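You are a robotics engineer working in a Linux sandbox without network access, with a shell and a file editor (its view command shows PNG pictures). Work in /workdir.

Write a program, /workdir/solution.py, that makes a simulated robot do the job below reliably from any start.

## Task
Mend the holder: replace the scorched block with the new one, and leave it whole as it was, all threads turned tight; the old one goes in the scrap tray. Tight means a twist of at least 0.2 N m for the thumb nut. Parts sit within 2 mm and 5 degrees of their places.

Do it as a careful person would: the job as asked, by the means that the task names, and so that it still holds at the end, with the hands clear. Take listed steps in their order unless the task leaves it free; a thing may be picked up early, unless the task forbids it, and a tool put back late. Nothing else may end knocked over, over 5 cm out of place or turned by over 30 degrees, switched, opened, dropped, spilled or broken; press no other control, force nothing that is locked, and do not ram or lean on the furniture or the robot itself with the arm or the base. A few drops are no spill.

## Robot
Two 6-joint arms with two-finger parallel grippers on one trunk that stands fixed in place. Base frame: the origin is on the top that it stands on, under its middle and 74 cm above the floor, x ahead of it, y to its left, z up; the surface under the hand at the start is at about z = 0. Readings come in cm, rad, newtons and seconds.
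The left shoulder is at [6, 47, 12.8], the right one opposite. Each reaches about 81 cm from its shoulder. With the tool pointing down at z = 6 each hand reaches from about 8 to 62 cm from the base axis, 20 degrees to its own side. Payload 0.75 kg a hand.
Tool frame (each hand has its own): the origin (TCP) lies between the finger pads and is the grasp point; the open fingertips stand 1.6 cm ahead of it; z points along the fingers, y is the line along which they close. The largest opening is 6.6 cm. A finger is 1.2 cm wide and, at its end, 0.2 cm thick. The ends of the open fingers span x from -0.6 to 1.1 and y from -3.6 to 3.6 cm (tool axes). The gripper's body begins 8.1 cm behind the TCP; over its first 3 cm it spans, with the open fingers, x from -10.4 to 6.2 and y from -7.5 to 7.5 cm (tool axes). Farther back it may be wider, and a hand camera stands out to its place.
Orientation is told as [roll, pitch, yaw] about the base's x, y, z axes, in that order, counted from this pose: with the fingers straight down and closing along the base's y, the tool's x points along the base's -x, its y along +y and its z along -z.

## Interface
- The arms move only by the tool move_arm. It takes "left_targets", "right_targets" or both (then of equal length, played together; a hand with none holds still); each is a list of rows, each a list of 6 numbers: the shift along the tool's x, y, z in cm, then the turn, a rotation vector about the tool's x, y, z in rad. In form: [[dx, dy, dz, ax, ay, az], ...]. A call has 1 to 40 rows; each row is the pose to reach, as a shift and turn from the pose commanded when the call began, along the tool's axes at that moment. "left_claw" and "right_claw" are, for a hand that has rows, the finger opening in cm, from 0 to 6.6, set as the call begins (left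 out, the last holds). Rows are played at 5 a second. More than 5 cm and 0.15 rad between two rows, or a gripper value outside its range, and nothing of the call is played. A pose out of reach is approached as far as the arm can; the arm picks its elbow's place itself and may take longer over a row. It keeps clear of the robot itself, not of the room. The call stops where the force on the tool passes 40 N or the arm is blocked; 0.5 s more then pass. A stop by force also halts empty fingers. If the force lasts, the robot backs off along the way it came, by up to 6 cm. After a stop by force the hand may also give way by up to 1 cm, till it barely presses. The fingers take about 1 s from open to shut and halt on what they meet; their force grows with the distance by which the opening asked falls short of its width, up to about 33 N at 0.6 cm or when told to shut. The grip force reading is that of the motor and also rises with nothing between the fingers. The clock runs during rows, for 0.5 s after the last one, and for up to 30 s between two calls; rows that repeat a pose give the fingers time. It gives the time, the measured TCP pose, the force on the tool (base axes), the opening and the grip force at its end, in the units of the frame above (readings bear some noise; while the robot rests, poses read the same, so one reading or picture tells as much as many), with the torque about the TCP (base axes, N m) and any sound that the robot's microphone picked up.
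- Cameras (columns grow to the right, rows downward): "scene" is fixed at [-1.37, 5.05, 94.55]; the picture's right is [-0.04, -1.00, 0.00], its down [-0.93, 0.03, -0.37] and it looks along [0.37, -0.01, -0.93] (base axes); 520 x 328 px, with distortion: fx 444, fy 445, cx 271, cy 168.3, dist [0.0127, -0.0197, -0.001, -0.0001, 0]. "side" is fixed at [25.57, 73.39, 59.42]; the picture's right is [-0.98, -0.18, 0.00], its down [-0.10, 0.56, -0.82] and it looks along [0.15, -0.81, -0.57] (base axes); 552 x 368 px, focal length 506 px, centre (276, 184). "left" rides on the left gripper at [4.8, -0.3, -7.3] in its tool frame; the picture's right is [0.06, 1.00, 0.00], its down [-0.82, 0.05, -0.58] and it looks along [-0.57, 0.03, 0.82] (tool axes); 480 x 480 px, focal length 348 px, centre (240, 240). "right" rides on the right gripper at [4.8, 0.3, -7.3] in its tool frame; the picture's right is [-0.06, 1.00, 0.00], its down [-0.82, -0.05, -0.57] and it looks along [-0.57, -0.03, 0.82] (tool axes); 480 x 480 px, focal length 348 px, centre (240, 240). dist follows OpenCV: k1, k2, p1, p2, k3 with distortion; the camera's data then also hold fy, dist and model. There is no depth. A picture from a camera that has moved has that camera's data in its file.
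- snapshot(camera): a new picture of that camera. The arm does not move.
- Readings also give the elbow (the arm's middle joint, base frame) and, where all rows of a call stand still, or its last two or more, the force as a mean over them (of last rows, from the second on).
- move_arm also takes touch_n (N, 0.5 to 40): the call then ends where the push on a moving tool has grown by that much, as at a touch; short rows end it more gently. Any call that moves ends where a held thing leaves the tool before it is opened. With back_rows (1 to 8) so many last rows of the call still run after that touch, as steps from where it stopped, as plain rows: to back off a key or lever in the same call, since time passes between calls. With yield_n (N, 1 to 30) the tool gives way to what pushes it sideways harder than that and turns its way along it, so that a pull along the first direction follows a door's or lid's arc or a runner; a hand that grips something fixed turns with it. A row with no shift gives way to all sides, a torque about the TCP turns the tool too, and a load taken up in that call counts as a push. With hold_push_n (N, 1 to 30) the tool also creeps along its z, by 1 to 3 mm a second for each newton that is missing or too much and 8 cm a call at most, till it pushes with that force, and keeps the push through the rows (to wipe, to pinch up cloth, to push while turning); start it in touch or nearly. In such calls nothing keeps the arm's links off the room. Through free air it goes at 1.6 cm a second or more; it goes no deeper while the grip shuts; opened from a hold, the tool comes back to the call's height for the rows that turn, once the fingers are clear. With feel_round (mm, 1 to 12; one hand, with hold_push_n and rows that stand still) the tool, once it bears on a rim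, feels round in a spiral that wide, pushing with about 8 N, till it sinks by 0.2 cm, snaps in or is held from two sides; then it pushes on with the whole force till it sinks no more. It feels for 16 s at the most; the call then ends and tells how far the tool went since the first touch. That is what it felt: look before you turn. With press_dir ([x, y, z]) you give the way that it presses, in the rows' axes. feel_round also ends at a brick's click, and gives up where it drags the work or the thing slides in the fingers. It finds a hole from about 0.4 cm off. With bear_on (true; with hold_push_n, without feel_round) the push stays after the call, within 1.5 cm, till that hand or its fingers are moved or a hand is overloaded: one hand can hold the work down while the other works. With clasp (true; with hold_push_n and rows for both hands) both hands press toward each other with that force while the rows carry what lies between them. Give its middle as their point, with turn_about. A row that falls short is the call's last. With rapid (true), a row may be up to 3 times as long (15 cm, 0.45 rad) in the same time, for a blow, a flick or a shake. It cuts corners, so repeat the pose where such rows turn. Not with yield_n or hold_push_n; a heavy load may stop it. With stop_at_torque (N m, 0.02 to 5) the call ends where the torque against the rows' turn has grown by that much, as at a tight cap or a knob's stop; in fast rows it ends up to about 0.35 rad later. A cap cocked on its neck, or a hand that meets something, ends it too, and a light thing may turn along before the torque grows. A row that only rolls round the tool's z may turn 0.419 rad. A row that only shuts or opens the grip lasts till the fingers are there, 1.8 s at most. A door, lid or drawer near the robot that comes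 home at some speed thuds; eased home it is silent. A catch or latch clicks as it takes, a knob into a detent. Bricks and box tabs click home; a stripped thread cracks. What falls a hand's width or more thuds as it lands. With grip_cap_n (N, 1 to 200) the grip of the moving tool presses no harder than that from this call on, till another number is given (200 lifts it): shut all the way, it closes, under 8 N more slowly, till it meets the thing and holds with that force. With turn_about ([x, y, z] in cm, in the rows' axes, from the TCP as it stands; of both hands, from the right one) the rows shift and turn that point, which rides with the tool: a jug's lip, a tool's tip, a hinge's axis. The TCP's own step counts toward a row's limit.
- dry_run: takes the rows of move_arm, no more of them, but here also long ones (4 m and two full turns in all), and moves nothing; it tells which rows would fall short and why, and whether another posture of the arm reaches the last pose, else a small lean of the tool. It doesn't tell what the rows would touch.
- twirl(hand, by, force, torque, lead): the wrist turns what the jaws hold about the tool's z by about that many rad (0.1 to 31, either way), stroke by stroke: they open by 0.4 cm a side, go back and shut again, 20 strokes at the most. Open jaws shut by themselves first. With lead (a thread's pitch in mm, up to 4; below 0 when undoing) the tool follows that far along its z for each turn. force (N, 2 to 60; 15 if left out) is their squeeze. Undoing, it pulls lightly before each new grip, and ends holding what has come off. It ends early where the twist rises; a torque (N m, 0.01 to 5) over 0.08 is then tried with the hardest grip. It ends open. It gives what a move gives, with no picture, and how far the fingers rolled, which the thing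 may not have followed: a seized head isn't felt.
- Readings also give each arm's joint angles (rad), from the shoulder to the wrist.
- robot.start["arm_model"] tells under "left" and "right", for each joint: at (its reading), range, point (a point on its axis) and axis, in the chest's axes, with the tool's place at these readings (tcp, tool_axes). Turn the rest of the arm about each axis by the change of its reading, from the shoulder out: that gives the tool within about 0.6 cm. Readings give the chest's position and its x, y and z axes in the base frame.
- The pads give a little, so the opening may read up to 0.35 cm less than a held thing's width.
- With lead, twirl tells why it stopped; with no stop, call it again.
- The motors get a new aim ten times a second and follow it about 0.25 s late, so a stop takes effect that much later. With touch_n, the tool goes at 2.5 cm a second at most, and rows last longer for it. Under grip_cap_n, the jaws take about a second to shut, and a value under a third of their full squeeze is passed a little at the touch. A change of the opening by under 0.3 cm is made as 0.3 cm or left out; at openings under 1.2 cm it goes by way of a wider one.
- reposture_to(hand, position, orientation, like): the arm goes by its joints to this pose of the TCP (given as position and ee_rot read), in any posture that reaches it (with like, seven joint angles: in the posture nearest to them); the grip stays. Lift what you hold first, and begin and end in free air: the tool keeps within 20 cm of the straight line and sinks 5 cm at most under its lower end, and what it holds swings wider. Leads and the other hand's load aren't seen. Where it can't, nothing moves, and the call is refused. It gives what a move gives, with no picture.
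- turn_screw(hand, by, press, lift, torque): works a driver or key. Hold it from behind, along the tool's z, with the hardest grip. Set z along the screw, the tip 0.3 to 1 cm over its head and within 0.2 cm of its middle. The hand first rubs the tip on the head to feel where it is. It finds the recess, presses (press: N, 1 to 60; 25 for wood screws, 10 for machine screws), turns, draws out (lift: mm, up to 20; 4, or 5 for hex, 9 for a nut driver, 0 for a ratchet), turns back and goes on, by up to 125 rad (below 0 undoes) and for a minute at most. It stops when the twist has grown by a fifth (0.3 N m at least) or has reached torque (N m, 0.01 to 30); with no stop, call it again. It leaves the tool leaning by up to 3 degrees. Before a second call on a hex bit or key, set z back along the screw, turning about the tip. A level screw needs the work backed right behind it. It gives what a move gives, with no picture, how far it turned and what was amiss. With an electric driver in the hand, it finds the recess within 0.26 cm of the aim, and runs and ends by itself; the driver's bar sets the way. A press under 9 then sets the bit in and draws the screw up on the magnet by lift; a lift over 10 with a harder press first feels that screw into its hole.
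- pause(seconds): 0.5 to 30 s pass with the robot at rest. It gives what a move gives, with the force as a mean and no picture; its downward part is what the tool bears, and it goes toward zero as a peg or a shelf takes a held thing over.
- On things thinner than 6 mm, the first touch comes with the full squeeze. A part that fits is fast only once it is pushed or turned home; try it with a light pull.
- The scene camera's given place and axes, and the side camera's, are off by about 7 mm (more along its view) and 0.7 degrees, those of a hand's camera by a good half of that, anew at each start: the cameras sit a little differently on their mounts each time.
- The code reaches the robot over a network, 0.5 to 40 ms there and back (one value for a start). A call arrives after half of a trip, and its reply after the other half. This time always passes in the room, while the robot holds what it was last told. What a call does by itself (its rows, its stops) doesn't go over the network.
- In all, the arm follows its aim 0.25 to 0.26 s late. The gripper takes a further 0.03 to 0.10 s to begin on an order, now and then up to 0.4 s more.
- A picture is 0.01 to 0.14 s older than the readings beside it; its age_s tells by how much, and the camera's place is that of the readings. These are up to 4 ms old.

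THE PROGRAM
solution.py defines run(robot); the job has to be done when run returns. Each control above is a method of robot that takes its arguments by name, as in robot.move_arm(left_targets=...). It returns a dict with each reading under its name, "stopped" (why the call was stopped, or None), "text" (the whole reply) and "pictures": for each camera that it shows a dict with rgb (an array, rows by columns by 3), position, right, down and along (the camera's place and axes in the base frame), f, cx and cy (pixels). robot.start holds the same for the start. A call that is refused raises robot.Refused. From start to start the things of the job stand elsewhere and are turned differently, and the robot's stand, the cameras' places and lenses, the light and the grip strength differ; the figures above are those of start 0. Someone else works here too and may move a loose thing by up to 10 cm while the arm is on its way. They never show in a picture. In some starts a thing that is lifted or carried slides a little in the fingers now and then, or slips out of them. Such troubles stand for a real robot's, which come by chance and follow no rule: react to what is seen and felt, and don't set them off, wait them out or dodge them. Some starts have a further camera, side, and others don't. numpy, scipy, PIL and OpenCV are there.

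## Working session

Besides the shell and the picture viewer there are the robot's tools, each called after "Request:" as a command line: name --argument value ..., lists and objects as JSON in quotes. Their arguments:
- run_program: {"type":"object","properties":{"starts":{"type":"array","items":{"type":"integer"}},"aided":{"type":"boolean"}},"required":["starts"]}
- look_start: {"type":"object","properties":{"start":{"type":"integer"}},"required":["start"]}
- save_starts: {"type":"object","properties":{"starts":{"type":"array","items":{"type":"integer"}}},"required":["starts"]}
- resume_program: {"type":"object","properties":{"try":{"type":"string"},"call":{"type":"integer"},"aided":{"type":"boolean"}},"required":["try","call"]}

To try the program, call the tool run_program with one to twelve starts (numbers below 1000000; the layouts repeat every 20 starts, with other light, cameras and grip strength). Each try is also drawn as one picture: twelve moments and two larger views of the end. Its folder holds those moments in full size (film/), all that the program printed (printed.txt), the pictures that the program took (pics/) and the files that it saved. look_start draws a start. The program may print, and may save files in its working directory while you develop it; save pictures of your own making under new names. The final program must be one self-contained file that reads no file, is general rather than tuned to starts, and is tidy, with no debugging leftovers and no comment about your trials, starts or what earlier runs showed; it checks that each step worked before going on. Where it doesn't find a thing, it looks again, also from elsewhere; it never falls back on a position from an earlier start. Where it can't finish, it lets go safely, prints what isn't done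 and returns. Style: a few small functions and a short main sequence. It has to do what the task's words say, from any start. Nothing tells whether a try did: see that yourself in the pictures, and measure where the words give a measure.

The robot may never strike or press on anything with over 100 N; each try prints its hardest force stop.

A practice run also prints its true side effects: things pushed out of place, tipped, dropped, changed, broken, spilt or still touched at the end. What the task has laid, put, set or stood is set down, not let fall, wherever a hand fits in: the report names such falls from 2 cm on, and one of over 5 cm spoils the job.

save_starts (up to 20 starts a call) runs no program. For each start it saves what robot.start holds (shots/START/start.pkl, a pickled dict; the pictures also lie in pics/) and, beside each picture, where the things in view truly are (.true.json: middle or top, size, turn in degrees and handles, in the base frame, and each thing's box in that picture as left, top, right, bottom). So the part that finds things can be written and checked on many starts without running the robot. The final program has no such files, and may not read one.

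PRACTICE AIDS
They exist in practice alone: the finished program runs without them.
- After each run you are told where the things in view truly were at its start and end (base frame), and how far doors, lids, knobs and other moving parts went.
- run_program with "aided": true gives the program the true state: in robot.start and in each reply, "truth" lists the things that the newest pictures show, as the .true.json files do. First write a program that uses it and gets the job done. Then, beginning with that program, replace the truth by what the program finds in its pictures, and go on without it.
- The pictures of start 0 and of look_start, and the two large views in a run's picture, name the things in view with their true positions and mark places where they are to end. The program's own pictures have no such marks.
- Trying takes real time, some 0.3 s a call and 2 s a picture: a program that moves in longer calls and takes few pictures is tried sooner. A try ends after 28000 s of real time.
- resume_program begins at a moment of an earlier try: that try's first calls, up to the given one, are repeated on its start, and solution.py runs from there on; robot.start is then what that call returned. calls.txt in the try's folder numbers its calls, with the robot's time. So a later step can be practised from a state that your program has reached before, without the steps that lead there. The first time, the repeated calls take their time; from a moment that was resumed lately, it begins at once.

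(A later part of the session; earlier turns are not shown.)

```bash
cd /workdir && ls -la . src dev runs | head -100 && cat src/10_head.py src/20_shapes.py
```

```text
.:
total 60
drwxr-xr-x  9 agent agent  4096 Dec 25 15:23 .
drwxr-xr-x 22 root  root   4096 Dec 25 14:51 ..
drwxr-xr-x  2 agent agent  4096 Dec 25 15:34 dev
drwxr-xr-x  2 agent agent  4096 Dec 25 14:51 pics
drwxr-xr-x 13 agent agent  4096 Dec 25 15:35 runs
drwxr-xr-x 22 agent agent  4096 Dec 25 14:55 shots
-rw-r--r--  1 agent agent 24252 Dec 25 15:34 solution.py
drwxr-xr-x  2 agent agent  4096 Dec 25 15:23 src
drwxr-xr-x  3 agent agent  4096 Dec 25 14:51 start0
drwxr-xr-x  2 agent agent  4096 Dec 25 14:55 view

dev:
total 94888
drwxr-xr-x 2 agent agent     4096 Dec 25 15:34 .
drwxr-xr-x 9 agent agent     4096 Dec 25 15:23 ..
-rw-r--r-- 1 agent agent     2319 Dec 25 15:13 base.py
-rw-r--r-- 1 agent agent 97087293 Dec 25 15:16 cal1.pkl
-rw-r--r-- 1 agent agent      929 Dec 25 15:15 cal1.py
-rw-r--r-- 1 agent agent     2056 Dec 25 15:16 cal2.py
-rw-r--r-- 1 agent agent     2799 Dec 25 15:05 e1.py
-rw-r--r-- 1 agent agent     1300 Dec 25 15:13 e2.py
-rw-r--r-- 1 agent agent     3214 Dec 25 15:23 e3.py
-rw-r--r-- 1 agent agent      681 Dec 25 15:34 e4.py
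-rw-r--r-- 1 agent agent     2556 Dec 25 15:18 fing.py
-rw-r--r-- 1 agent agent     1312 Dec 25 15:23 foot.py
-rw-r--r-- 1 agent agent     1397 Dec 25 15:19 fric.py
-rw-r--r-- 1 agent agent      685 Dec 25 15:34 fric2.py
-rw-r--r-- 1 agent agent     1558 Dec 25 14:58 geo0.py
-rw-r--r-- 1 agent agent     7364 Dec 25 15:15 geo1.py
-rw-r--r-- 1 agent agent     1288 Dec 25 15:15 sheet.py
-rw-r--r-- 1 agent agent      847 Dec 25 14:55 summ.py
-rw-r--r-- 1 agent agent      330 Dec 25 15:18 z.py

runs:
total 52
drwxr-xr-x 13 agent agent 4096 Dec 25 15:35 .
drwxr-xr-x  9 agent agent 4096 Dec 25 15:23 ..
drwxr-xr-x  4 agent agent 4096 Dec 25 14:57 002_start0
drwxr-xr-x  4 agent agent 4096 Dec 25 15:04 003_start0
drwxr-xr-x  4 agent agent 4096 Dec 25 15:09 004_start0
drwxr-xr-x  4 agent agent 4096 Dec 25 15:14 005_start10
drwxr-xr-x  4 agent agent 4096 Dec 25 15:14 005_start12
drwxr-xr-x  4 agent agent 4096 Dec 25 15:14 005_start18
drwxr-xr-x  4 agent agent 4096 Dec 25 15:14 005_start7
drwxr-xr-x  4 agent agent 4096 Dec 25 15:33 006_start0
drwxr-xr-x  4 agent agent 4096 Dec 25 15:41 007_start1
drwxr-xr-x  4 agent agent 4096 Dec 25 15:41 007_start2
drwxr-xr-x  4 agent agent 4096 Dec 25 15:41 007_start3

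src:
total 40
drwxr-xr-x 2 agent agent 4096 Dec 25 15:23 .
drwxr-xr-x 9 agent agent 4096 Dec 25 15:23 ..
-rw-r--r-- 1 agent agent 1565 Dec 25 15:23 10_head.py
-rw-r--r-- 1 agent agent 4715 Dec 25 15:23 20_shapes.py
-rw-r--r-- 1 agent agent 6292 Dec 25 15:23 30_vision.py
-rw-r--r-- 1 agent agent 9687 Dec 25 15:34 40_arm.py
"""Mend the test holder: swap its scorched block for the new one.

Lengths are in cm and poses are 4 x 4 matrices in the base frame. Each arm first
calibrates itself on the holder, by fitting the holder's edges in its hand camera.
"""
import itertools

import cv2
import numpy as np
from scipy.optimize import least_squares
from scipy.spatial.transform import Rotation


class Trouble(Exception):
    """A step did not work out."""


# ---------------------------------------------------------------- poses

def pose(place=(0, 0, 0), turn=(0, 0, 0)):
    """The pose with this origin, turned by this rotation vector."""
    T = np.eye(4)
    T[:3, :3], T[:3, 3] = cv2.Rodrigues(np.array(turn, float))[0], place
    return T


def spin(angle):
    return pose(turn=(0, 0, angle))


def inv(T):
    return np.linalg.inv(T)


def carried(T, points):
    return points @ T[:3, :3].T + T[:3, 3]


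def twist(T):
    """A pose as six numbers: origin and rotation vector."""
    return np.r_[T[:3, 3], Rotation.from_matrix(T[:3, :3]).as_rotvec()]


def nudged(T, step):
    """T shifted, and turned about its own origin, along the outer axes."""
    out = pose(turn=step[3:]) @ T
    out[:3, 3] = T[:3, 3] + step[:3]
    return out


def gap(target, T):
    """The nudge that takes T to the target."""
    return np.r_[target[:3, 3] - T[:3, 3], twist(target @ inv(T))[3:]]


def raised(T, dz):
    return pose((0, 0, dz)) @ T


def heading(T):
    return np.arctan2(T[1, 0], T[0, 0])


def norm(v):
    return np.linalg.norm(v, axis=-1)


DOWN = pose(turn=(0, np.pi, 0))


# ---------------------------------------------------------------- what the parts look like

def box(size_x, size_y, radius, foot, top, x=0.0, y=0.0):
    """An upright box with rounded corners; a full radius makes it a cylinder."""
    return np.array([size_x / 2 - radius, size_y / 2 - radius, radius, foot, top, x, y])


def rim(solid, z, step=0.16):
    """Points round a box at height z, and the outward normals there."""
    half, radius, centre = solid[:2], solid[2], solid[5:]
    points, normals = [], []
    for k, out in enumerate(np.array([[1, 0], [0, 1], [-1, 0], [0, -1]])):
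        along = np.array([-out[1], out[0]])
        for share in spread(2 * half[1 - k % 2], step):
            points.append((out + along * (2 * share - 1)) * half + out * radius)
            normals.append(out)
        for angle in spread(radius * np.pi / 2, step) * np.pi / 2:
            normals.append(out * np.cos(angle) + along * np.sin(angle))
            points.append((out + along) * half + normals[-1] * radius)
    return np.c_[points + centre, np.full(len(points), z)], np.c_[normals, np.zeros(len(points))]


def spread(length, step):
    count = int(round(length / step))
    return (np.arange(count) + 0.5) / max(count, 1)


class Shape:
    """A thing made of boxes. Marks are further edges on it, each the top rim of a box."""

    def __init__(self, solids, marks=(), feet=True):
        self.solids, self.marks, self.feet = list(solids), list(marks), feet
        rims = [rim(s, s[4]) for s in self.solids + self.marks]
        rims += [rim(s, s[3]) for s in self.solids if feet]
        self.points, normals = (np.vstack(part) for part in zip(*rims))
        self.tangents = np.cross((0, 0, 1), normals)

    def holds(self, points):
        inside = np.zeros(points.shape[:-1], bool)
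        for s in self.solids:
            out = np.abs(points[..., :2] - s[5:]) - s[:2]
            depth = norm(np.maximum(out, 0)) + np.minimum(out.max(-1), 0) - s[2]
            inside |= (depth < -0.005) & (points[..., 2] > s[3] + 0.005) & (points[..., 2] < s[4] - 0.005)
        return inside

    def hides(self, points, eye):
        rays = (eye - points) / norm(eye - points)[:, None]
        return self.holds(points[:, None] + rays[:, None] * np.arange(0.1, 7, 0.2)[:, None]).any(1)

    def edges(self, eye):
        """Points and directions of the edges seen from the eye, upright outlines included."""
        points, tangents = [self.points], [self.tangents]
        for s in self.solids:
            ring = rim(s, 0, 0.04)[0]
            rays = ring - eye
            bearing = np.angle((rays[:, 0] + 1j * rays[:, 1]) / complex(*(s[5:] - eye[:2])))
            heights = s[3] + spread(s[4] - s[3], 0.16)[1:-1] * (s[4] - s[3])
            for corner in ring[[bearing.argmin(), bearing.argmax()]] if np.ptp(bearing) < 3 else ():
                points.append(corner + np.outer(heights, (0, 0, 1)))
                tangents.append(np.tile((0.0, 0.0, 1.0), (len(heights), 1)))
        points, tangents = np.vstack(points), np.vstack(tangents)
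        seen = ~self.hides(points, eye)
        return points[seen], tangents[seen]


class Fingers:
    """The outline of both fingers in the tool frame, as the hand camera sees it."""
    CORNERS = np.array([[1.268, 1.103, -0.5], [0.828, 0.166, 1.658], [0.828, 0.016, 1.658],
                        [-0.16, 0.014, 1.658], [-1.506, 0.391, -2.0]])

    def __init__(self, width):
        self.chains = [(self.CORNERS + (0, width / 2, 0)) * (1, side, 1) for side in (1, -1)]

    def edges(self, eye):
        runs = [(a, b - a) for chain in self.chains for a, b in zip(chain, chain[1:])]
        points = [a + np.outer(spread(norm(d), 0.1), d) for a, d in runs]
        return np.vstack(points), np.vstack([np.tile(d / norm(d), (len(p), 1)) for (_, d), p in zip(runs, points)])


# The holder's frame lies on the table with y along the holder; a part's frame lies under its middle.
STUD_Y, BASE_TOP, PLATE_TOP, POCKET_FLOOR = 6.4, 2.4, 3.8, 1.4
BASE_BOXES = [box(7.17, 20.09, 0.57, 0, 0.49), box(6.35, 16.32, 0.36, 0.49, BASE_TOP)]
NEST = Shape([box(4.4, 16, 0.62, 0, 1.4), box(4.4, 5.2, 0.34, 1.4, 3.6)], [box(2.35, 3.1, 0, 0, 3.6)])
NUT = Shape([box(2.66, 2.66, 1.33, 0.4, 1.6)], [box(0.86, 0.86, 0.43, 0, 1.6)])
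BLOCK = Shape([box(2.6, 3.6, 0.1, 0, 2.4)])


def shifted(boxes, y, z):
    return [b + (0, 0, 0, z, z, 0, y) for b in boxes]


def holder_shape(nest=True, nuts=(-STUD_Y, STUD_Y)):
    parts = [(NEST, 0, BASE_TOP)] * nest + [(NUT, y, PLATE_TOP) for y in nuts]
    return Shape(BASE_BOXES + [b for part, y, z in parts for b in shifted(part.solids, y, z)],
                 [b for part, y, z in parts for b in shifted(part.marks, y, z)], feet=False)
```

```bash
cd /workdir && cat src/30_vision.py src/40_arm.py
```

```text
# ---------------------------------------------------------------- fitting shapes to hand pictures

def camera_pose(picture):
    T = pose(picture["position"])
    T[:3, :3] = Rotation.from_matrix(np.c_[picture["right"], picture["down"], picture["along"]]).as_matrix()
    return T


class View:
    """One hand picture. Poses passed to it are in the camera's frame."""

    def __init__(self, picture):
        self.rgb, self.focal = picture["rgb"], picture["f"]
        self.centre = np.array([picture["cx"], picture["cy"]]) - 0.5
        lab = cv2.cvtColor(self.rgb.astype(np.float32) / 255, cv2.COLOR_RGB2Lab)
        self.lab = cv2.GaussianBlur(lab * np.float32([2.2, 1.5, 1.5]), (0, 0), 0.7)
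        self.free = np.zeros(self.rgb.shape[:2], np.uint8)
        self.free[4:-4, 4:-4] = 1

    def pixels(self, points):
        return points[..., :2] / np.maximum(points[..., 2:], 0.5) * self.focal + self.centre

    def cover(self, outline, margin=5):
        """Leave out the part of the picture within this outline."""
        outline = [np.int32(np.round(outline))]
        cv2.fillPoly(self.free, outline, 0)
        cv2.polylines(self.free, outline, True, 0, 2 * margin)

    def cover_fingers(self, tool, width):
        for chain in Fingers(width).chains:
            p = self.pixels(carried(tool, chain))
            outer, inner = p[1] + 6 * (p[0] - p[1]), p[3] + 4 * (p[4] - p[3])
            self.cover(np.vstack([outer, p[1:4], inner, (outer[0], inner[1])]))

    def outline(self, shape, T):
        """The shape's visible edge points, their pixels and the edges' normals in the picture."""
        points, tangents = shape.edges(inv(T)[:3, 3])
        pixels = self.pixels(carried(T, points))
        run = self.pixels(carried(T, points + 0.02 * tangents)) - pixels
        return points, pixels, np.c_[run[:, 1], -run[:, 0]] / (norm(run)[:, None] + 1e-9)

    def is_free(self, pixels):
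        column, row = np.clip(np.int32(np.round(pixels)), 0, np.array(self.free.shape[::-1]) - 1).T
        return self.free[row, column] > 0

    def nearest_edges(self, pixels, normals, reach):
        """How far along each normal the strongest edge lies, and a weight for it."""
        steps = np.arange(-reach - 1.5, reach + 1.6, 0.5)
        along = normals[:, None, None, ::-1] * (1, -1) * np.array([-2.0, 0.0, 2.0])[:, None]
        grid = pixels[:, None, None] + normals[:, None, None] * steps[:, None, None] + along
        colours = cv2.remap(self.lab, grid.reshape(len(pixels), -1, 2).astype(np.float32), None, cv2.INTER_LINEAR,
                            borderMode=cv2.BORDER_REPLICATE).reshape(len(pixels), len(steps), 3, 3).mean(2)
        slope, steps = norm(colours[:, 4:] - colours[:, :-4]), steps[2:-2]
        peaks = (slope[:, 1:-1] >= slope[:, :-2]) & (slope[:, 1:-1] >= slope[:, 2:])
        best = np.argmax(peaks * (np.sqrt(slope) * np.exp(-0.5 * (steps / reach) ** 2))[:, 1:-1], 1) + 1
        before, peak, after = (slope[np.arange(len(best)), best + k] for k in (-1, 0, 1))
        offsets = steps[best] + np.clip(0.25 * (before - after) / np.minimum(before - 2 * peak + after, -1e-6), -0.5, 0.5)
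        usable = peaks.any(1) & (peak > 5) & self.is_free(pixels + normals * offsets[:, None])
        return offsets, usable * np.minimum(peak / 20, 1)

    def fit(self, shape, guess, doubt, reaches=(8, 6, 4, 3, 2, 2)):
        """Refine a pose whose covariance, in the shape's own axes, is doubt.

        Gives the pose, the information that the picture holds on it, and the share of edges that match.
        """
        T, prior = guess, inv(doubt)
        for reach in reaches:
            points, pixels, normals = self.outline(shape, T)
            free = self.is_free(pixels)
            if free.sum() < 15:
                return guess, np.zeros((6, 6)), 0.0
            points, pixels, normals = points[free], pixels[free], normals[free]
            offsets, weights = self.nearest_edges(pixels, normals, reach)
            q = carried(T, points)
            pull = np.c_[normals, -(normals * q[:, :2]).sum(1) / q[:, 2]] * self.focal / q[:, 2:] @ T[:3, :3]
            J, step, drift = np.c_[pull, np.cross(points, pull)], np.zeros(6), twist(inv(guess) @ T)
            for _ in range(5):
                misses = offsets - J @ step
                trust = weights / (1 + (4 * misses / reach) ** 2) / (1 + reach / 2) ** 2
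                information = J.T @ (J * trust[:, None])
                step = np.linalg.solve(information + prior, J.T @ (trust * offsets) - prior @ drift)
            T = T @ pose(step[:3], step[3:])
        return T, information, np.mean((weights > 0) & (np.abs(misses) < 1))

    def search(self, shape, guesses, reach):
        """Slide each guess over the picture by up to reach pixels; give the one whose edges match best."""
        smooth = cv2.GaussianBlur(self.lab, (0, 0), 1.6)
        gx, gy = cv2.Sobel(smooth, -1, 1, 0) / 8, cv2.Sobel(smooth, -1, 0, 1) / 8
        across = [norm(gx * np.cos(a) + gy * np.sin(a)) for a in np.arange(8) * np.pi / 8]
        maps = [np.pad(np.clip(across[k] - across[k - 4], 0, 5) * self.free, 2 * reach) for k in range(8)]
        size, found = 2 * reach + 1, []
        for T in guesses:
            _, pixels, normals = self.outline(shape, T)
            slants = np.int32(np.round(np.arctan2(normals[:, 1], normals[:, 0]) * 8 / np.pi)) % 8
            score = np.zeros((size, size), np.float32)
            for (x, y), k in zip(np.int32(np.round(pixels)) + reach, slants):
                if 0 <= min(x, y) and max(x, y) + size <= len(maps[k]):
                    score += maps[k][y:y + size, x:x + size]
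            shift = np.array(cv2.minMaxLoc(score)[3]) - reach
            middle = np.median(pixels, 0) - self.centre
            swing = Rotation.align_vectors([np.r_[middle + shift, self.focal]], [np.r_[middle, self.focal]])[0]
            found.append((score.max() / np.sqrt(len(pixels)), pose(turn=swing.as_rotvec()) @ T))
        return max(found, key=lambda f: f[0])[1]


def doubt(*sigmas):
    """A covariance from three sigmas in cm and three in degrees."""
    return np.diag(np.r_[sigmas[:3], np.radians(sigmas[3:])] ** 2)


def root(information):
    values, axes = np.linalg.eigh(information)
    return np.sqrt(np.maximum(values, 0))[:, None] * axes.T


# ---------------------------------------------------------------- one arm

class Arm:
    """Moves one arm by its true tool pose, which differs from the reading by the calibrated errors."""
    JOINTS = [0, 1, 3, 4, 5, 6]
    # Expected size of the errors: camera mount (shift, turn), joint zeros, shift of the whole arm.
    SIGMAS = np.r_[[0.5] * 3, np.radians([0.4, 0.4, 0.4, 3, 0.6, 0.7, 3, 3, 3]), 2.0, 2.0, 0.4]
    FRICTION = np.array([4, 9, 7.5, 2.5, 2.5, 5]) / 1000
    SLACK = doubt(0.025, 0.025, 0.025, 0.12, 0.12, 0.12)

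    def __init__(self, robot, side):
        self.robot, self.side, self.reply = robot, side, robot.start
        model = robot.start["arm_model"][side]
        self.zero, self.limits, self.axes, self.pivots = (
            np.array(model[key])[self.JOINTS] for key in ("at", "range", "axis", "point"))
        self.pivots = self.pivots + robot.start["chest position"]
        self.zero_pose = pose(np.add(model["tcp"], robot.start["chest position"]))
        self.zero_pose[:3, :3] = Rotation.from_matrix(np.transpose(model["tool_axes"])).as_matrix()
        self.command = self.reading()
        self.given_mount = inv(self.reading()) @ camera_pose(robot.start["pictures"][side])
        self.errors, self.covariance = np.zeros(15), np.diag(self.SIGMAS ** 2)
        self.sightings, self.bias = [], np.zeros(6)

    def get(self, name):
        return np.array(self.reply[f"{self.side}_{name}"])

    def joints(self):
        return self.get("joint angles")[self.JOINTS]

    def reading(self):
        return pose(self.get("position"), Rotation.from_euler("xyz", self.get("ee_rot")).as_rotvec()) @ DOWN

    def forward(self, joints):
        """The tool pose at these joint angles, and its Jacobian."""
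        T, axes, pivots = np.eye(4), [], []
        for axis, pivot, angle in zip(self.axes, self.pivots, joints - self.zero):
            axes.append(T[:3, :3] @ axis)
            pivots.append(carried(T, pivot))
            turn = pose(turn=axis * angle)
            turn[:3, 3] = pivot - turn[:3, :3] @ pivot
            T = T @ turn
        T = T @ self.zero_pose
        return T, np.c_[np.cross(axes, T[:3, 3] - pivots), axes].T

    def inverse(self, target):
        """Joint angles for a tool pose, or None if it lies too near the arm's limits."""
        joints = self.zero.copy()
        for _ in range(25):
            T, J = self.forward(joints)
            miss = gap(target, T)
            if np.abs(miss).max() < 1e-3:
                joints[5] = (joints[5] + np.pi) % (2 * np.pi) - np.pi
                room = np.minimum(joints - self.limits[:, 0], self.limits[:, 1] - joints)
                return joints if (room > (0.1, 0.1, 0.3, 1.5, 0.1, 0.15)).all() and joints[4] > 0.25 else None
            step = np.linalg.lstsq(J, miss, rcond=1e-4)[0]
            joints += step * np.r_[[min(1, 0.5 / np.abs(step[:5]).max())] * 5, 1]
        return None

    def offset(self, joints, errors):
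        """The nudge from the read tool pose to the true one."""
        T, J = self.forward(joints)
        sag = np.eye(6)[2] * (0.021 + 0.00093 * (J[2, 2] - J[2, 4]))
        return gap(self.forward(joints + errors[6:12] + sag)[0], T) + np.r_[errors[12:], 0, 0, 0]

    def tool(self):
        return nudged(self.reading(), self.offset(self.joints(), self.errors))

    def mount(self, errors=None):
        errors = self.errors if errors is None else errors
        return nudged(self.given_mount, errors[:6])

    # -- seeing

    def look(self, fingers=True):
        """A picture with the fingers masked, and the camera's true pose."""
        view = View(self.robot.snapshot(camera=self.side)["pictures"][self.side])
        if fingers:
            view.cover_fingers(inv(self.mount()), self.get("width"))
        return view, self.tool() @ self.mount()

    def learn(self, view, shape, predict, reach=0):
        """Fit a shape whose pose in the camera is predict(errors), and update the errors from it."""
        guess, steps = predict(self.errors), np.diag(self.SIGMAS) * 0.01
        J = np.transpose([twist(inv(guess) @ predict(self.errors + step)) / step.max() for step in steps])
        covariance = J @ self.covariance @ J.T + self.SLACK
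        if reach:
            guess = view.search(shape, [guess @ spin(a) for a in np.radians(np.arange(-12, 13, 2))], reach)
        seen, information, match = view.fit(shape, guess, covariance * 2)
        if match < 0.45:
            return False
        information = inv(inv(information + np.eye(6) * 1e-3) + self.SLACK)
        self.sightings.append((predict, inv(seen), root(information)))

        def misses(scaled):
            return np.concatenate([scaled] + [weight @ twist(back @ expected(scaled * self.SIGMAS))
                                              for expected, back, weight in self.sightings])
        best = least_squares(misses, self.errors / self.SIGMAS, loss="soft_l1", f_scale=2, max_nfev=8)
        self.errors = best.x * self.SIGMAS
        self.covariance = inv(best.jac.T @ best.jac) * np.outer(self.SIGMAS, self.SIGMAS)
        return True

    def learn_mount(self):
        view, _ = self.look(fingers=False)
        return self.learn(view, Fingers(self.get("width")), lambda errors: inv(self.mount(errors)), reach=50)

    def learn_from(self, shape, place, reach=0):
        reading, joints = self.reading(), self.joints()
        return self.learn(self.look()[0], shape, lambda errors: inv(
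            nudged(reading, self.offset(joints, errors)) @ self.mount(errors)) @ place, reach)

    # -- moving

    def play(self, rows, claw=None, **options):
        """Play rows of move_arm and keep track of the commanded pose; gives the reason of a stop."""
        rows = np.array(rows, float)
        if claw is not None:
            options[f"{self.side}_claw"] = float(claw)
        self.reply = self.robot.move_arm(**{f"{self.side}_targets": rows.tolist()}, **options)
        stopped, last = self.reply["stopped"], rows[-1]
        if not stopped:
            self.command = self.command @ pose(last[:3], last[3:])
        elif "row's line" in stopped and norm(last[:3]) > 0.05 and norm(last[3:]) < 0.05:
            share = (inv(self.command) @ self.reading())[:3, 3] @ last[:3] / (last[:3] @ last[:3])
            self.command = self.command @ pose(last[:3] * share, last[3:] * np.clip(share, 0, 1))
        else:
            self.command = self.reading()
        return stopped

    def send(self, command, pace=3.0, **options):
        """Move the commanded pose in a straight line, by pace cm a row."""
        way = twist(inv(self.command) @ command)
        count = int(np.clip(np.ceil(max(norm(way[:3]) / pace, norm(way[3:]) / 0.13)), 1, 40))
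        return self.play(np.outer(np.arange(1, count + 1) / count, way), **options)

    def shift(self, step, **options):
        return self.send(nudged(self.command, np.r_[step, 0, 0, 0][:6]), **options)

    def roll(self, angle, sink=0.0, pace=0.4, **options):
        """Turn about the tool's z; positive turns are clockwise seen from above."""
        count = int(np.clip(np.ceil(abs(angle) / pace), 1, 40))
        return self.play(np.outer(np.arange(1, count + 1) / count, (0, 0, sink, 0, 0, angle)), **options)

    def jaws(self, width, force=200):
        return self.play([np.zeros(6)], width, grip_cap_n=force)

    def go(self, target, **options):
        """Go to a true tool pose, to within the joints' friction."""
        joints = self.inverse(target)
        joints = self.joints() if joints is None else joints
        command = nudged(target, -self.offset(joints, self.errors))
        wind = (joints - self.joints())[5] * np.sign(self.axes[5] @ self.zero_pose[:3, 2])
        if abs(wind) > 1.5:
            stopped = self.roll(wind)
            if stopped:
                return stopped
        before = self.joints()
        stopped = self.send(command, **options)
        if not stopped:
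            self.note_friction(before)
        return stopped

    def glide(self, target, pace=1.0, free=True, **options):
        """Move a short, straight way to a true pose, leading each joint by its friction."""
        here, miss, before = self.reading(), gap(target, self.tool()), self.joints()
        J = self.forward(before)[1]
        need = np.linalg.solve(J, miss)
        lead = J @ (self.bias + self.FRICTION * np.sign(need) * (np.abs(need) > self.FRICTION.min() / 8))
        count = int(np.clip(np.ceil(max(norm(miss[:3]) / pace, norm(miss[3:]) / 0.1)), 1, 38))
        shares = np.minimum(np.arange(1, count + 1 + HOLD) / count, 1)
        stopped = self.play([twist(inv(self.command) @ nudged(here, lead + miss * s)) for s in shares], **options)
        if free and not stopped:
            self.note_friction(before)
        return stopped

    def note_friction(self, before):
        """After a move through free air, estimate the middle of each joint's dead band."""
        lag = np.linalg.solve(self.forward(self.joints())[1], gap(self.command, self.reading()))
        moved = self.joints() - before
        self.bias = np.where(np.abs(moved) > 0.0025, lag - self.FRICTION * np.sign(moved),
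                             np.clip(self.bias, lag - self.FRICTION, lag + self.FRICTION))

    def settle(self, target, within=0.04, tries=7, **options):
        """Glide until the tool is at the target; gives the reason of a stop."""
        for _ in range(tries):
            miss = gap(target, self.tool())
            if norm(miss[:3] * (1, 1, 0.5)) < within and norm(miss[3:]) < within / 5:
                break
            stopped = self.glide(target, **options)
            if stopped:
                return stopped
        return None


HOLD = 1
```

```bash
cd /workdir && cat dev/foot.py dev/e3.py dev/sheet.py
```

```text
# ======== development only
import pickle, sys, time, traceback
np.set_printoptions(precision=2, suppress=True, linewidth=170)
class Log:
    def __init__(s, robot):
        s.r=robot; s.start=robot.start; s.Refused=robot.Refused; s.log=[('start',{},robot.start)]; s.notes=[]
    def __getattr__(s,name):
        f=getattr(s.r,name)
        def g(**k):
            o=f(**k); s.log.append((name,k,o))
            if o.get('stopped'): say('STOP',o['stopped'][:110])
            return o
        return g
    def save(s):
        pickle.dump(s.log,open('log.pkl','wb')); pickle.dump(s.notes,open('notes.pkl','wb'))
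LOG=None
def say(*a): print('[%d]'%(len(LOG.log)-1),*a)
def mmdeg(v): return np.r_[v[:3]*10,np.degrees(v[3:])].round(1)
def true_things(name):
    for n,k,o in LOG.log[::-1]:
        t=[t for t in o.get('truth',[]) if t['name']==name and 'centre' in t]
        if t: return t
    return []
def true_pose(t): return pose((*t['centre'][:2],t['foot_top_z'][0]),(0,0,np.radians(t['yaw']+90)))
_fit=View.fit
def _fit2(s,shape,guess,d,*a,**k):
    out=_fit(s,shape,guess,d,*a,**k)
    LOG.notes.append(('fit',len(LOG.log)-1,s.outline(shape,out[0])[1],out[2],out[0],guess))
    return out
View.fit=_fit2
_run=run
def run(robot):
    global LOG
    LOG=Log(robot)
    try: _run(LOG)
    finally: LOG.save()
def calibrate(arm,H):
    sg=1 if arm.side=='left' else -1
    say('mount',arm.learn_mount(),mmdeg(arm.errors[:6]))
    for k,(p,yaw,lean) in enumerate([((-2,2*sg,14),0,0),((0,9*sg,12),-1.5*sg,0),((3,3*sg,12),-2.8*sg,0),((-1,0,9.5),0,0),((0,3*sg,13),0,0.45)]):
        T=H@pose(p,(0,0,yaw))@pose(turn=(0,lean,0))@DOWN
        arm.go(T); t0=time.time(); before=arm.tool()
        ok=arm.learn_from(holder_shape(),H,reach=80 if k==0 else 20 if k<3 else 0)
        say('cal',ok,round(LOG.notes[-1][3],2),mmdeg(gap(arm.tool(),before)),round(time.time()-t0,1))
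    say(arm.errors[:3],np.degrees(arm.errors[3:12]),arm.errors[12:])
def fine(arm,T,**k):
    n=len(LOG.log); arm.settle(T,**k); say('settle',len(LOG.log)-n,mmdeg(gap(T,arm.tool())))
def snap(arm,name=None):
    v,c=arm.look(); LOG.notes.append(('cam',len(LOG.log)-1,c,arm.tool(),float(arm.get('width'))))
    say('snap',[(t['centre'],t['yaw'],t['tilt']) for t in true_things(name)])
def tryundo(arm,H,y):
    T=H@pose((0,y,5.8))@DOWN
    arm.go(raised(T,3),claw=3.6); fine(arm,raised(T,3)); arm.shift((0,0,-2.5)); fine(arm,T); snap(arm)
    sg=np.sign(arm.axes[5]@arm.zero_pose[:3,2])
    for k in range(11):
        arm.roll(2.6-arm.joints()[5]*sg)
        d=gap(raised(T,0.105*k),arm.tool()); arm.shift(d[:3]*0.8)
        arm.jaws(0,20); arm.roll(-5.2,-0.103)
        a=arm.tool()[:3,3]; f=arm.get('wrist_force')
        arm.shift((0,0,0.9),pace=.45); b=arm.tool()[:3,3]
        say('stroke',k,d[:3],a-T[:3,3],f,'pull',b-a,arm.get('wrist_force'),arm.get('width'))
        if k>3: snap(arm,'thumb nut')
        if b[2]-a[2]>0.3: break
        arm.shift((0,0,-0.9)); arm.jaws(3.6)
    arm.shift((0,0,2),pace=.5); snap(arm,'thumb nut'); snap(arm)
def put(arm,p,z,opening):
    T=pose(p)@DOWN
    arm.go(raised(T,9)); arm.go(raised(T,z+1)); fine(arm,raised(T,z+.5),within=.1); snap(arm)
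    arm.shift((0,0,-1.5),pace=.3,touch_n=3); say('down',arm.tool()[:3,3],arm.get('wrist_force')); arm.jaws(opening); snap(arm); arm.shift((0,0,3)); snap(arm); arm.go(raised(T,9)); snap(arm)
def tour(arm,H,z):
    for p,yaw,lean in [((0,0,z+4),0,0),((0,0,z),0,0),((0,6.4,z),0,0),((0,0,z+3),0,.5),((-3,0,z+1),0,-.5),((0,6,z+2),-1.5,0),((0,0,z),1.4,0)]:
        arm.go(H@pose(p,(0,0,yaw))@pose(turn=(0,lean,0))@DOWN,claw=6.6); snap(arm)
def run(robot):
    L,R=Arm(robot,'left'),Arm(robot,'right')
    H=true_pose(true_things('connector nest')[0]); H[2,3]=0
    R.go(pose((25,-45,22))@DOWN); L.go(pose((25,30,22))@DOWN)
    calibrate(L,H)
    tryundo(L,H,6.4); put(L,H[:3,3]+(2,18,0),2.1,3.6)
    tryundo(L,H,-6.4); put(L,H[:3,3]+(-4,18,0),2.1,3.6)
    tour(L,H,9)
    T=H@pose((0,0,5.8))@DOWN
    L.go(raised(T,3),claw=6.6); fine(L,raised(T,3)); L.shift((0,0,-2.5)); fine(L,T); L.jaws(0,25); snap(L)
    for k in range(3): L.shift((0,0,1.3),pace=.4); say(L.tool()[:3,3],L.get('wrist_force')); snap(L,'connector nest')
    put(L,H[:3,3]+(-10,4,0),3.4,6.6)
    tour(L,H,9)
    T=H@pose((0,0,4.4))@DOWN
    L.go(raised(T,3),claw=5); fine(L,raised(T,3)); L.shift((0,0,-2.5)); fine(L,T); L.jaws(0,25); snap(L)
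    for k in range(3): L.shift((0,0,1.3),pace=.4); say(L.tool()[:3,3],L.get('wrist_force')); snap(L,'scorched block')
    put(L,H[:3,3]+(9,9,0),3.0,5)
    tour(L,H,7.5)
import sys,pickle,numpy as np,cv2
def sheet(ims,out,cols=4,labels=None,scale=1):
    h=max(i.shape[0] for i in ims); w=max(i.shape[1] for i in ims)
    rows=-(-len(ims)//cols); g=np.zeros((rows*h,cols*w,3),np.uint8)
    for k,i in enumerate(ims):
        i=np.ascontiguousarray(i).copy()
        if labels: cv2.putText(i,str(labels[k]),(4,i.shape[0]-8),0,0.6,(255,255,0),2)
        g[k//cols*h:k//cols*h+i.shape[0],k%cols*w:k%cols*w+i.shape[1]]=i
    if scale!=1: g=cv2.resize(g,None,fx=scale,fy=scale,interpolation=cv2.INTER_AREA if scale<1 else cv2.INTER_CUBIC)
    cv2.imwrite(out,g[...,::-1])
def load(run):
    import glob
    run=str(run); a,_,b=run.partition(':'); d=glob.glob(f'/workdir/runs/{int(a):03d}_start'+(b or '*'))[0]
    return pickle.load(open(glob.glob(d+'/**/log.pkl',recursive=True)[0],'rb'))
if __name__=='__main__':
    log=load(sys.argv[1]); lo=int(sys.argv[2]) if len(sys.argv)>2 else 1; hi=int(sys.argv[3]) if len(sys.argv)>3 else 9999
    cols=int(sys.argv[4]) if len(sys.argv)>4 else 4; sc=float(sys.argv[5]) if len(sys.argv)>5 else 1
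    ims=[];lab=[]
    for i,(n,k,o) in enumerate(log):
        if lo<=i<=hi:
            for c,p in o.get('pictures',{}).items(): ims.append(p['rgb']); lab.append(f'{i} {c}')
    sheet(ims,'/workdir/view/a.png',cols,lab,sc)
```

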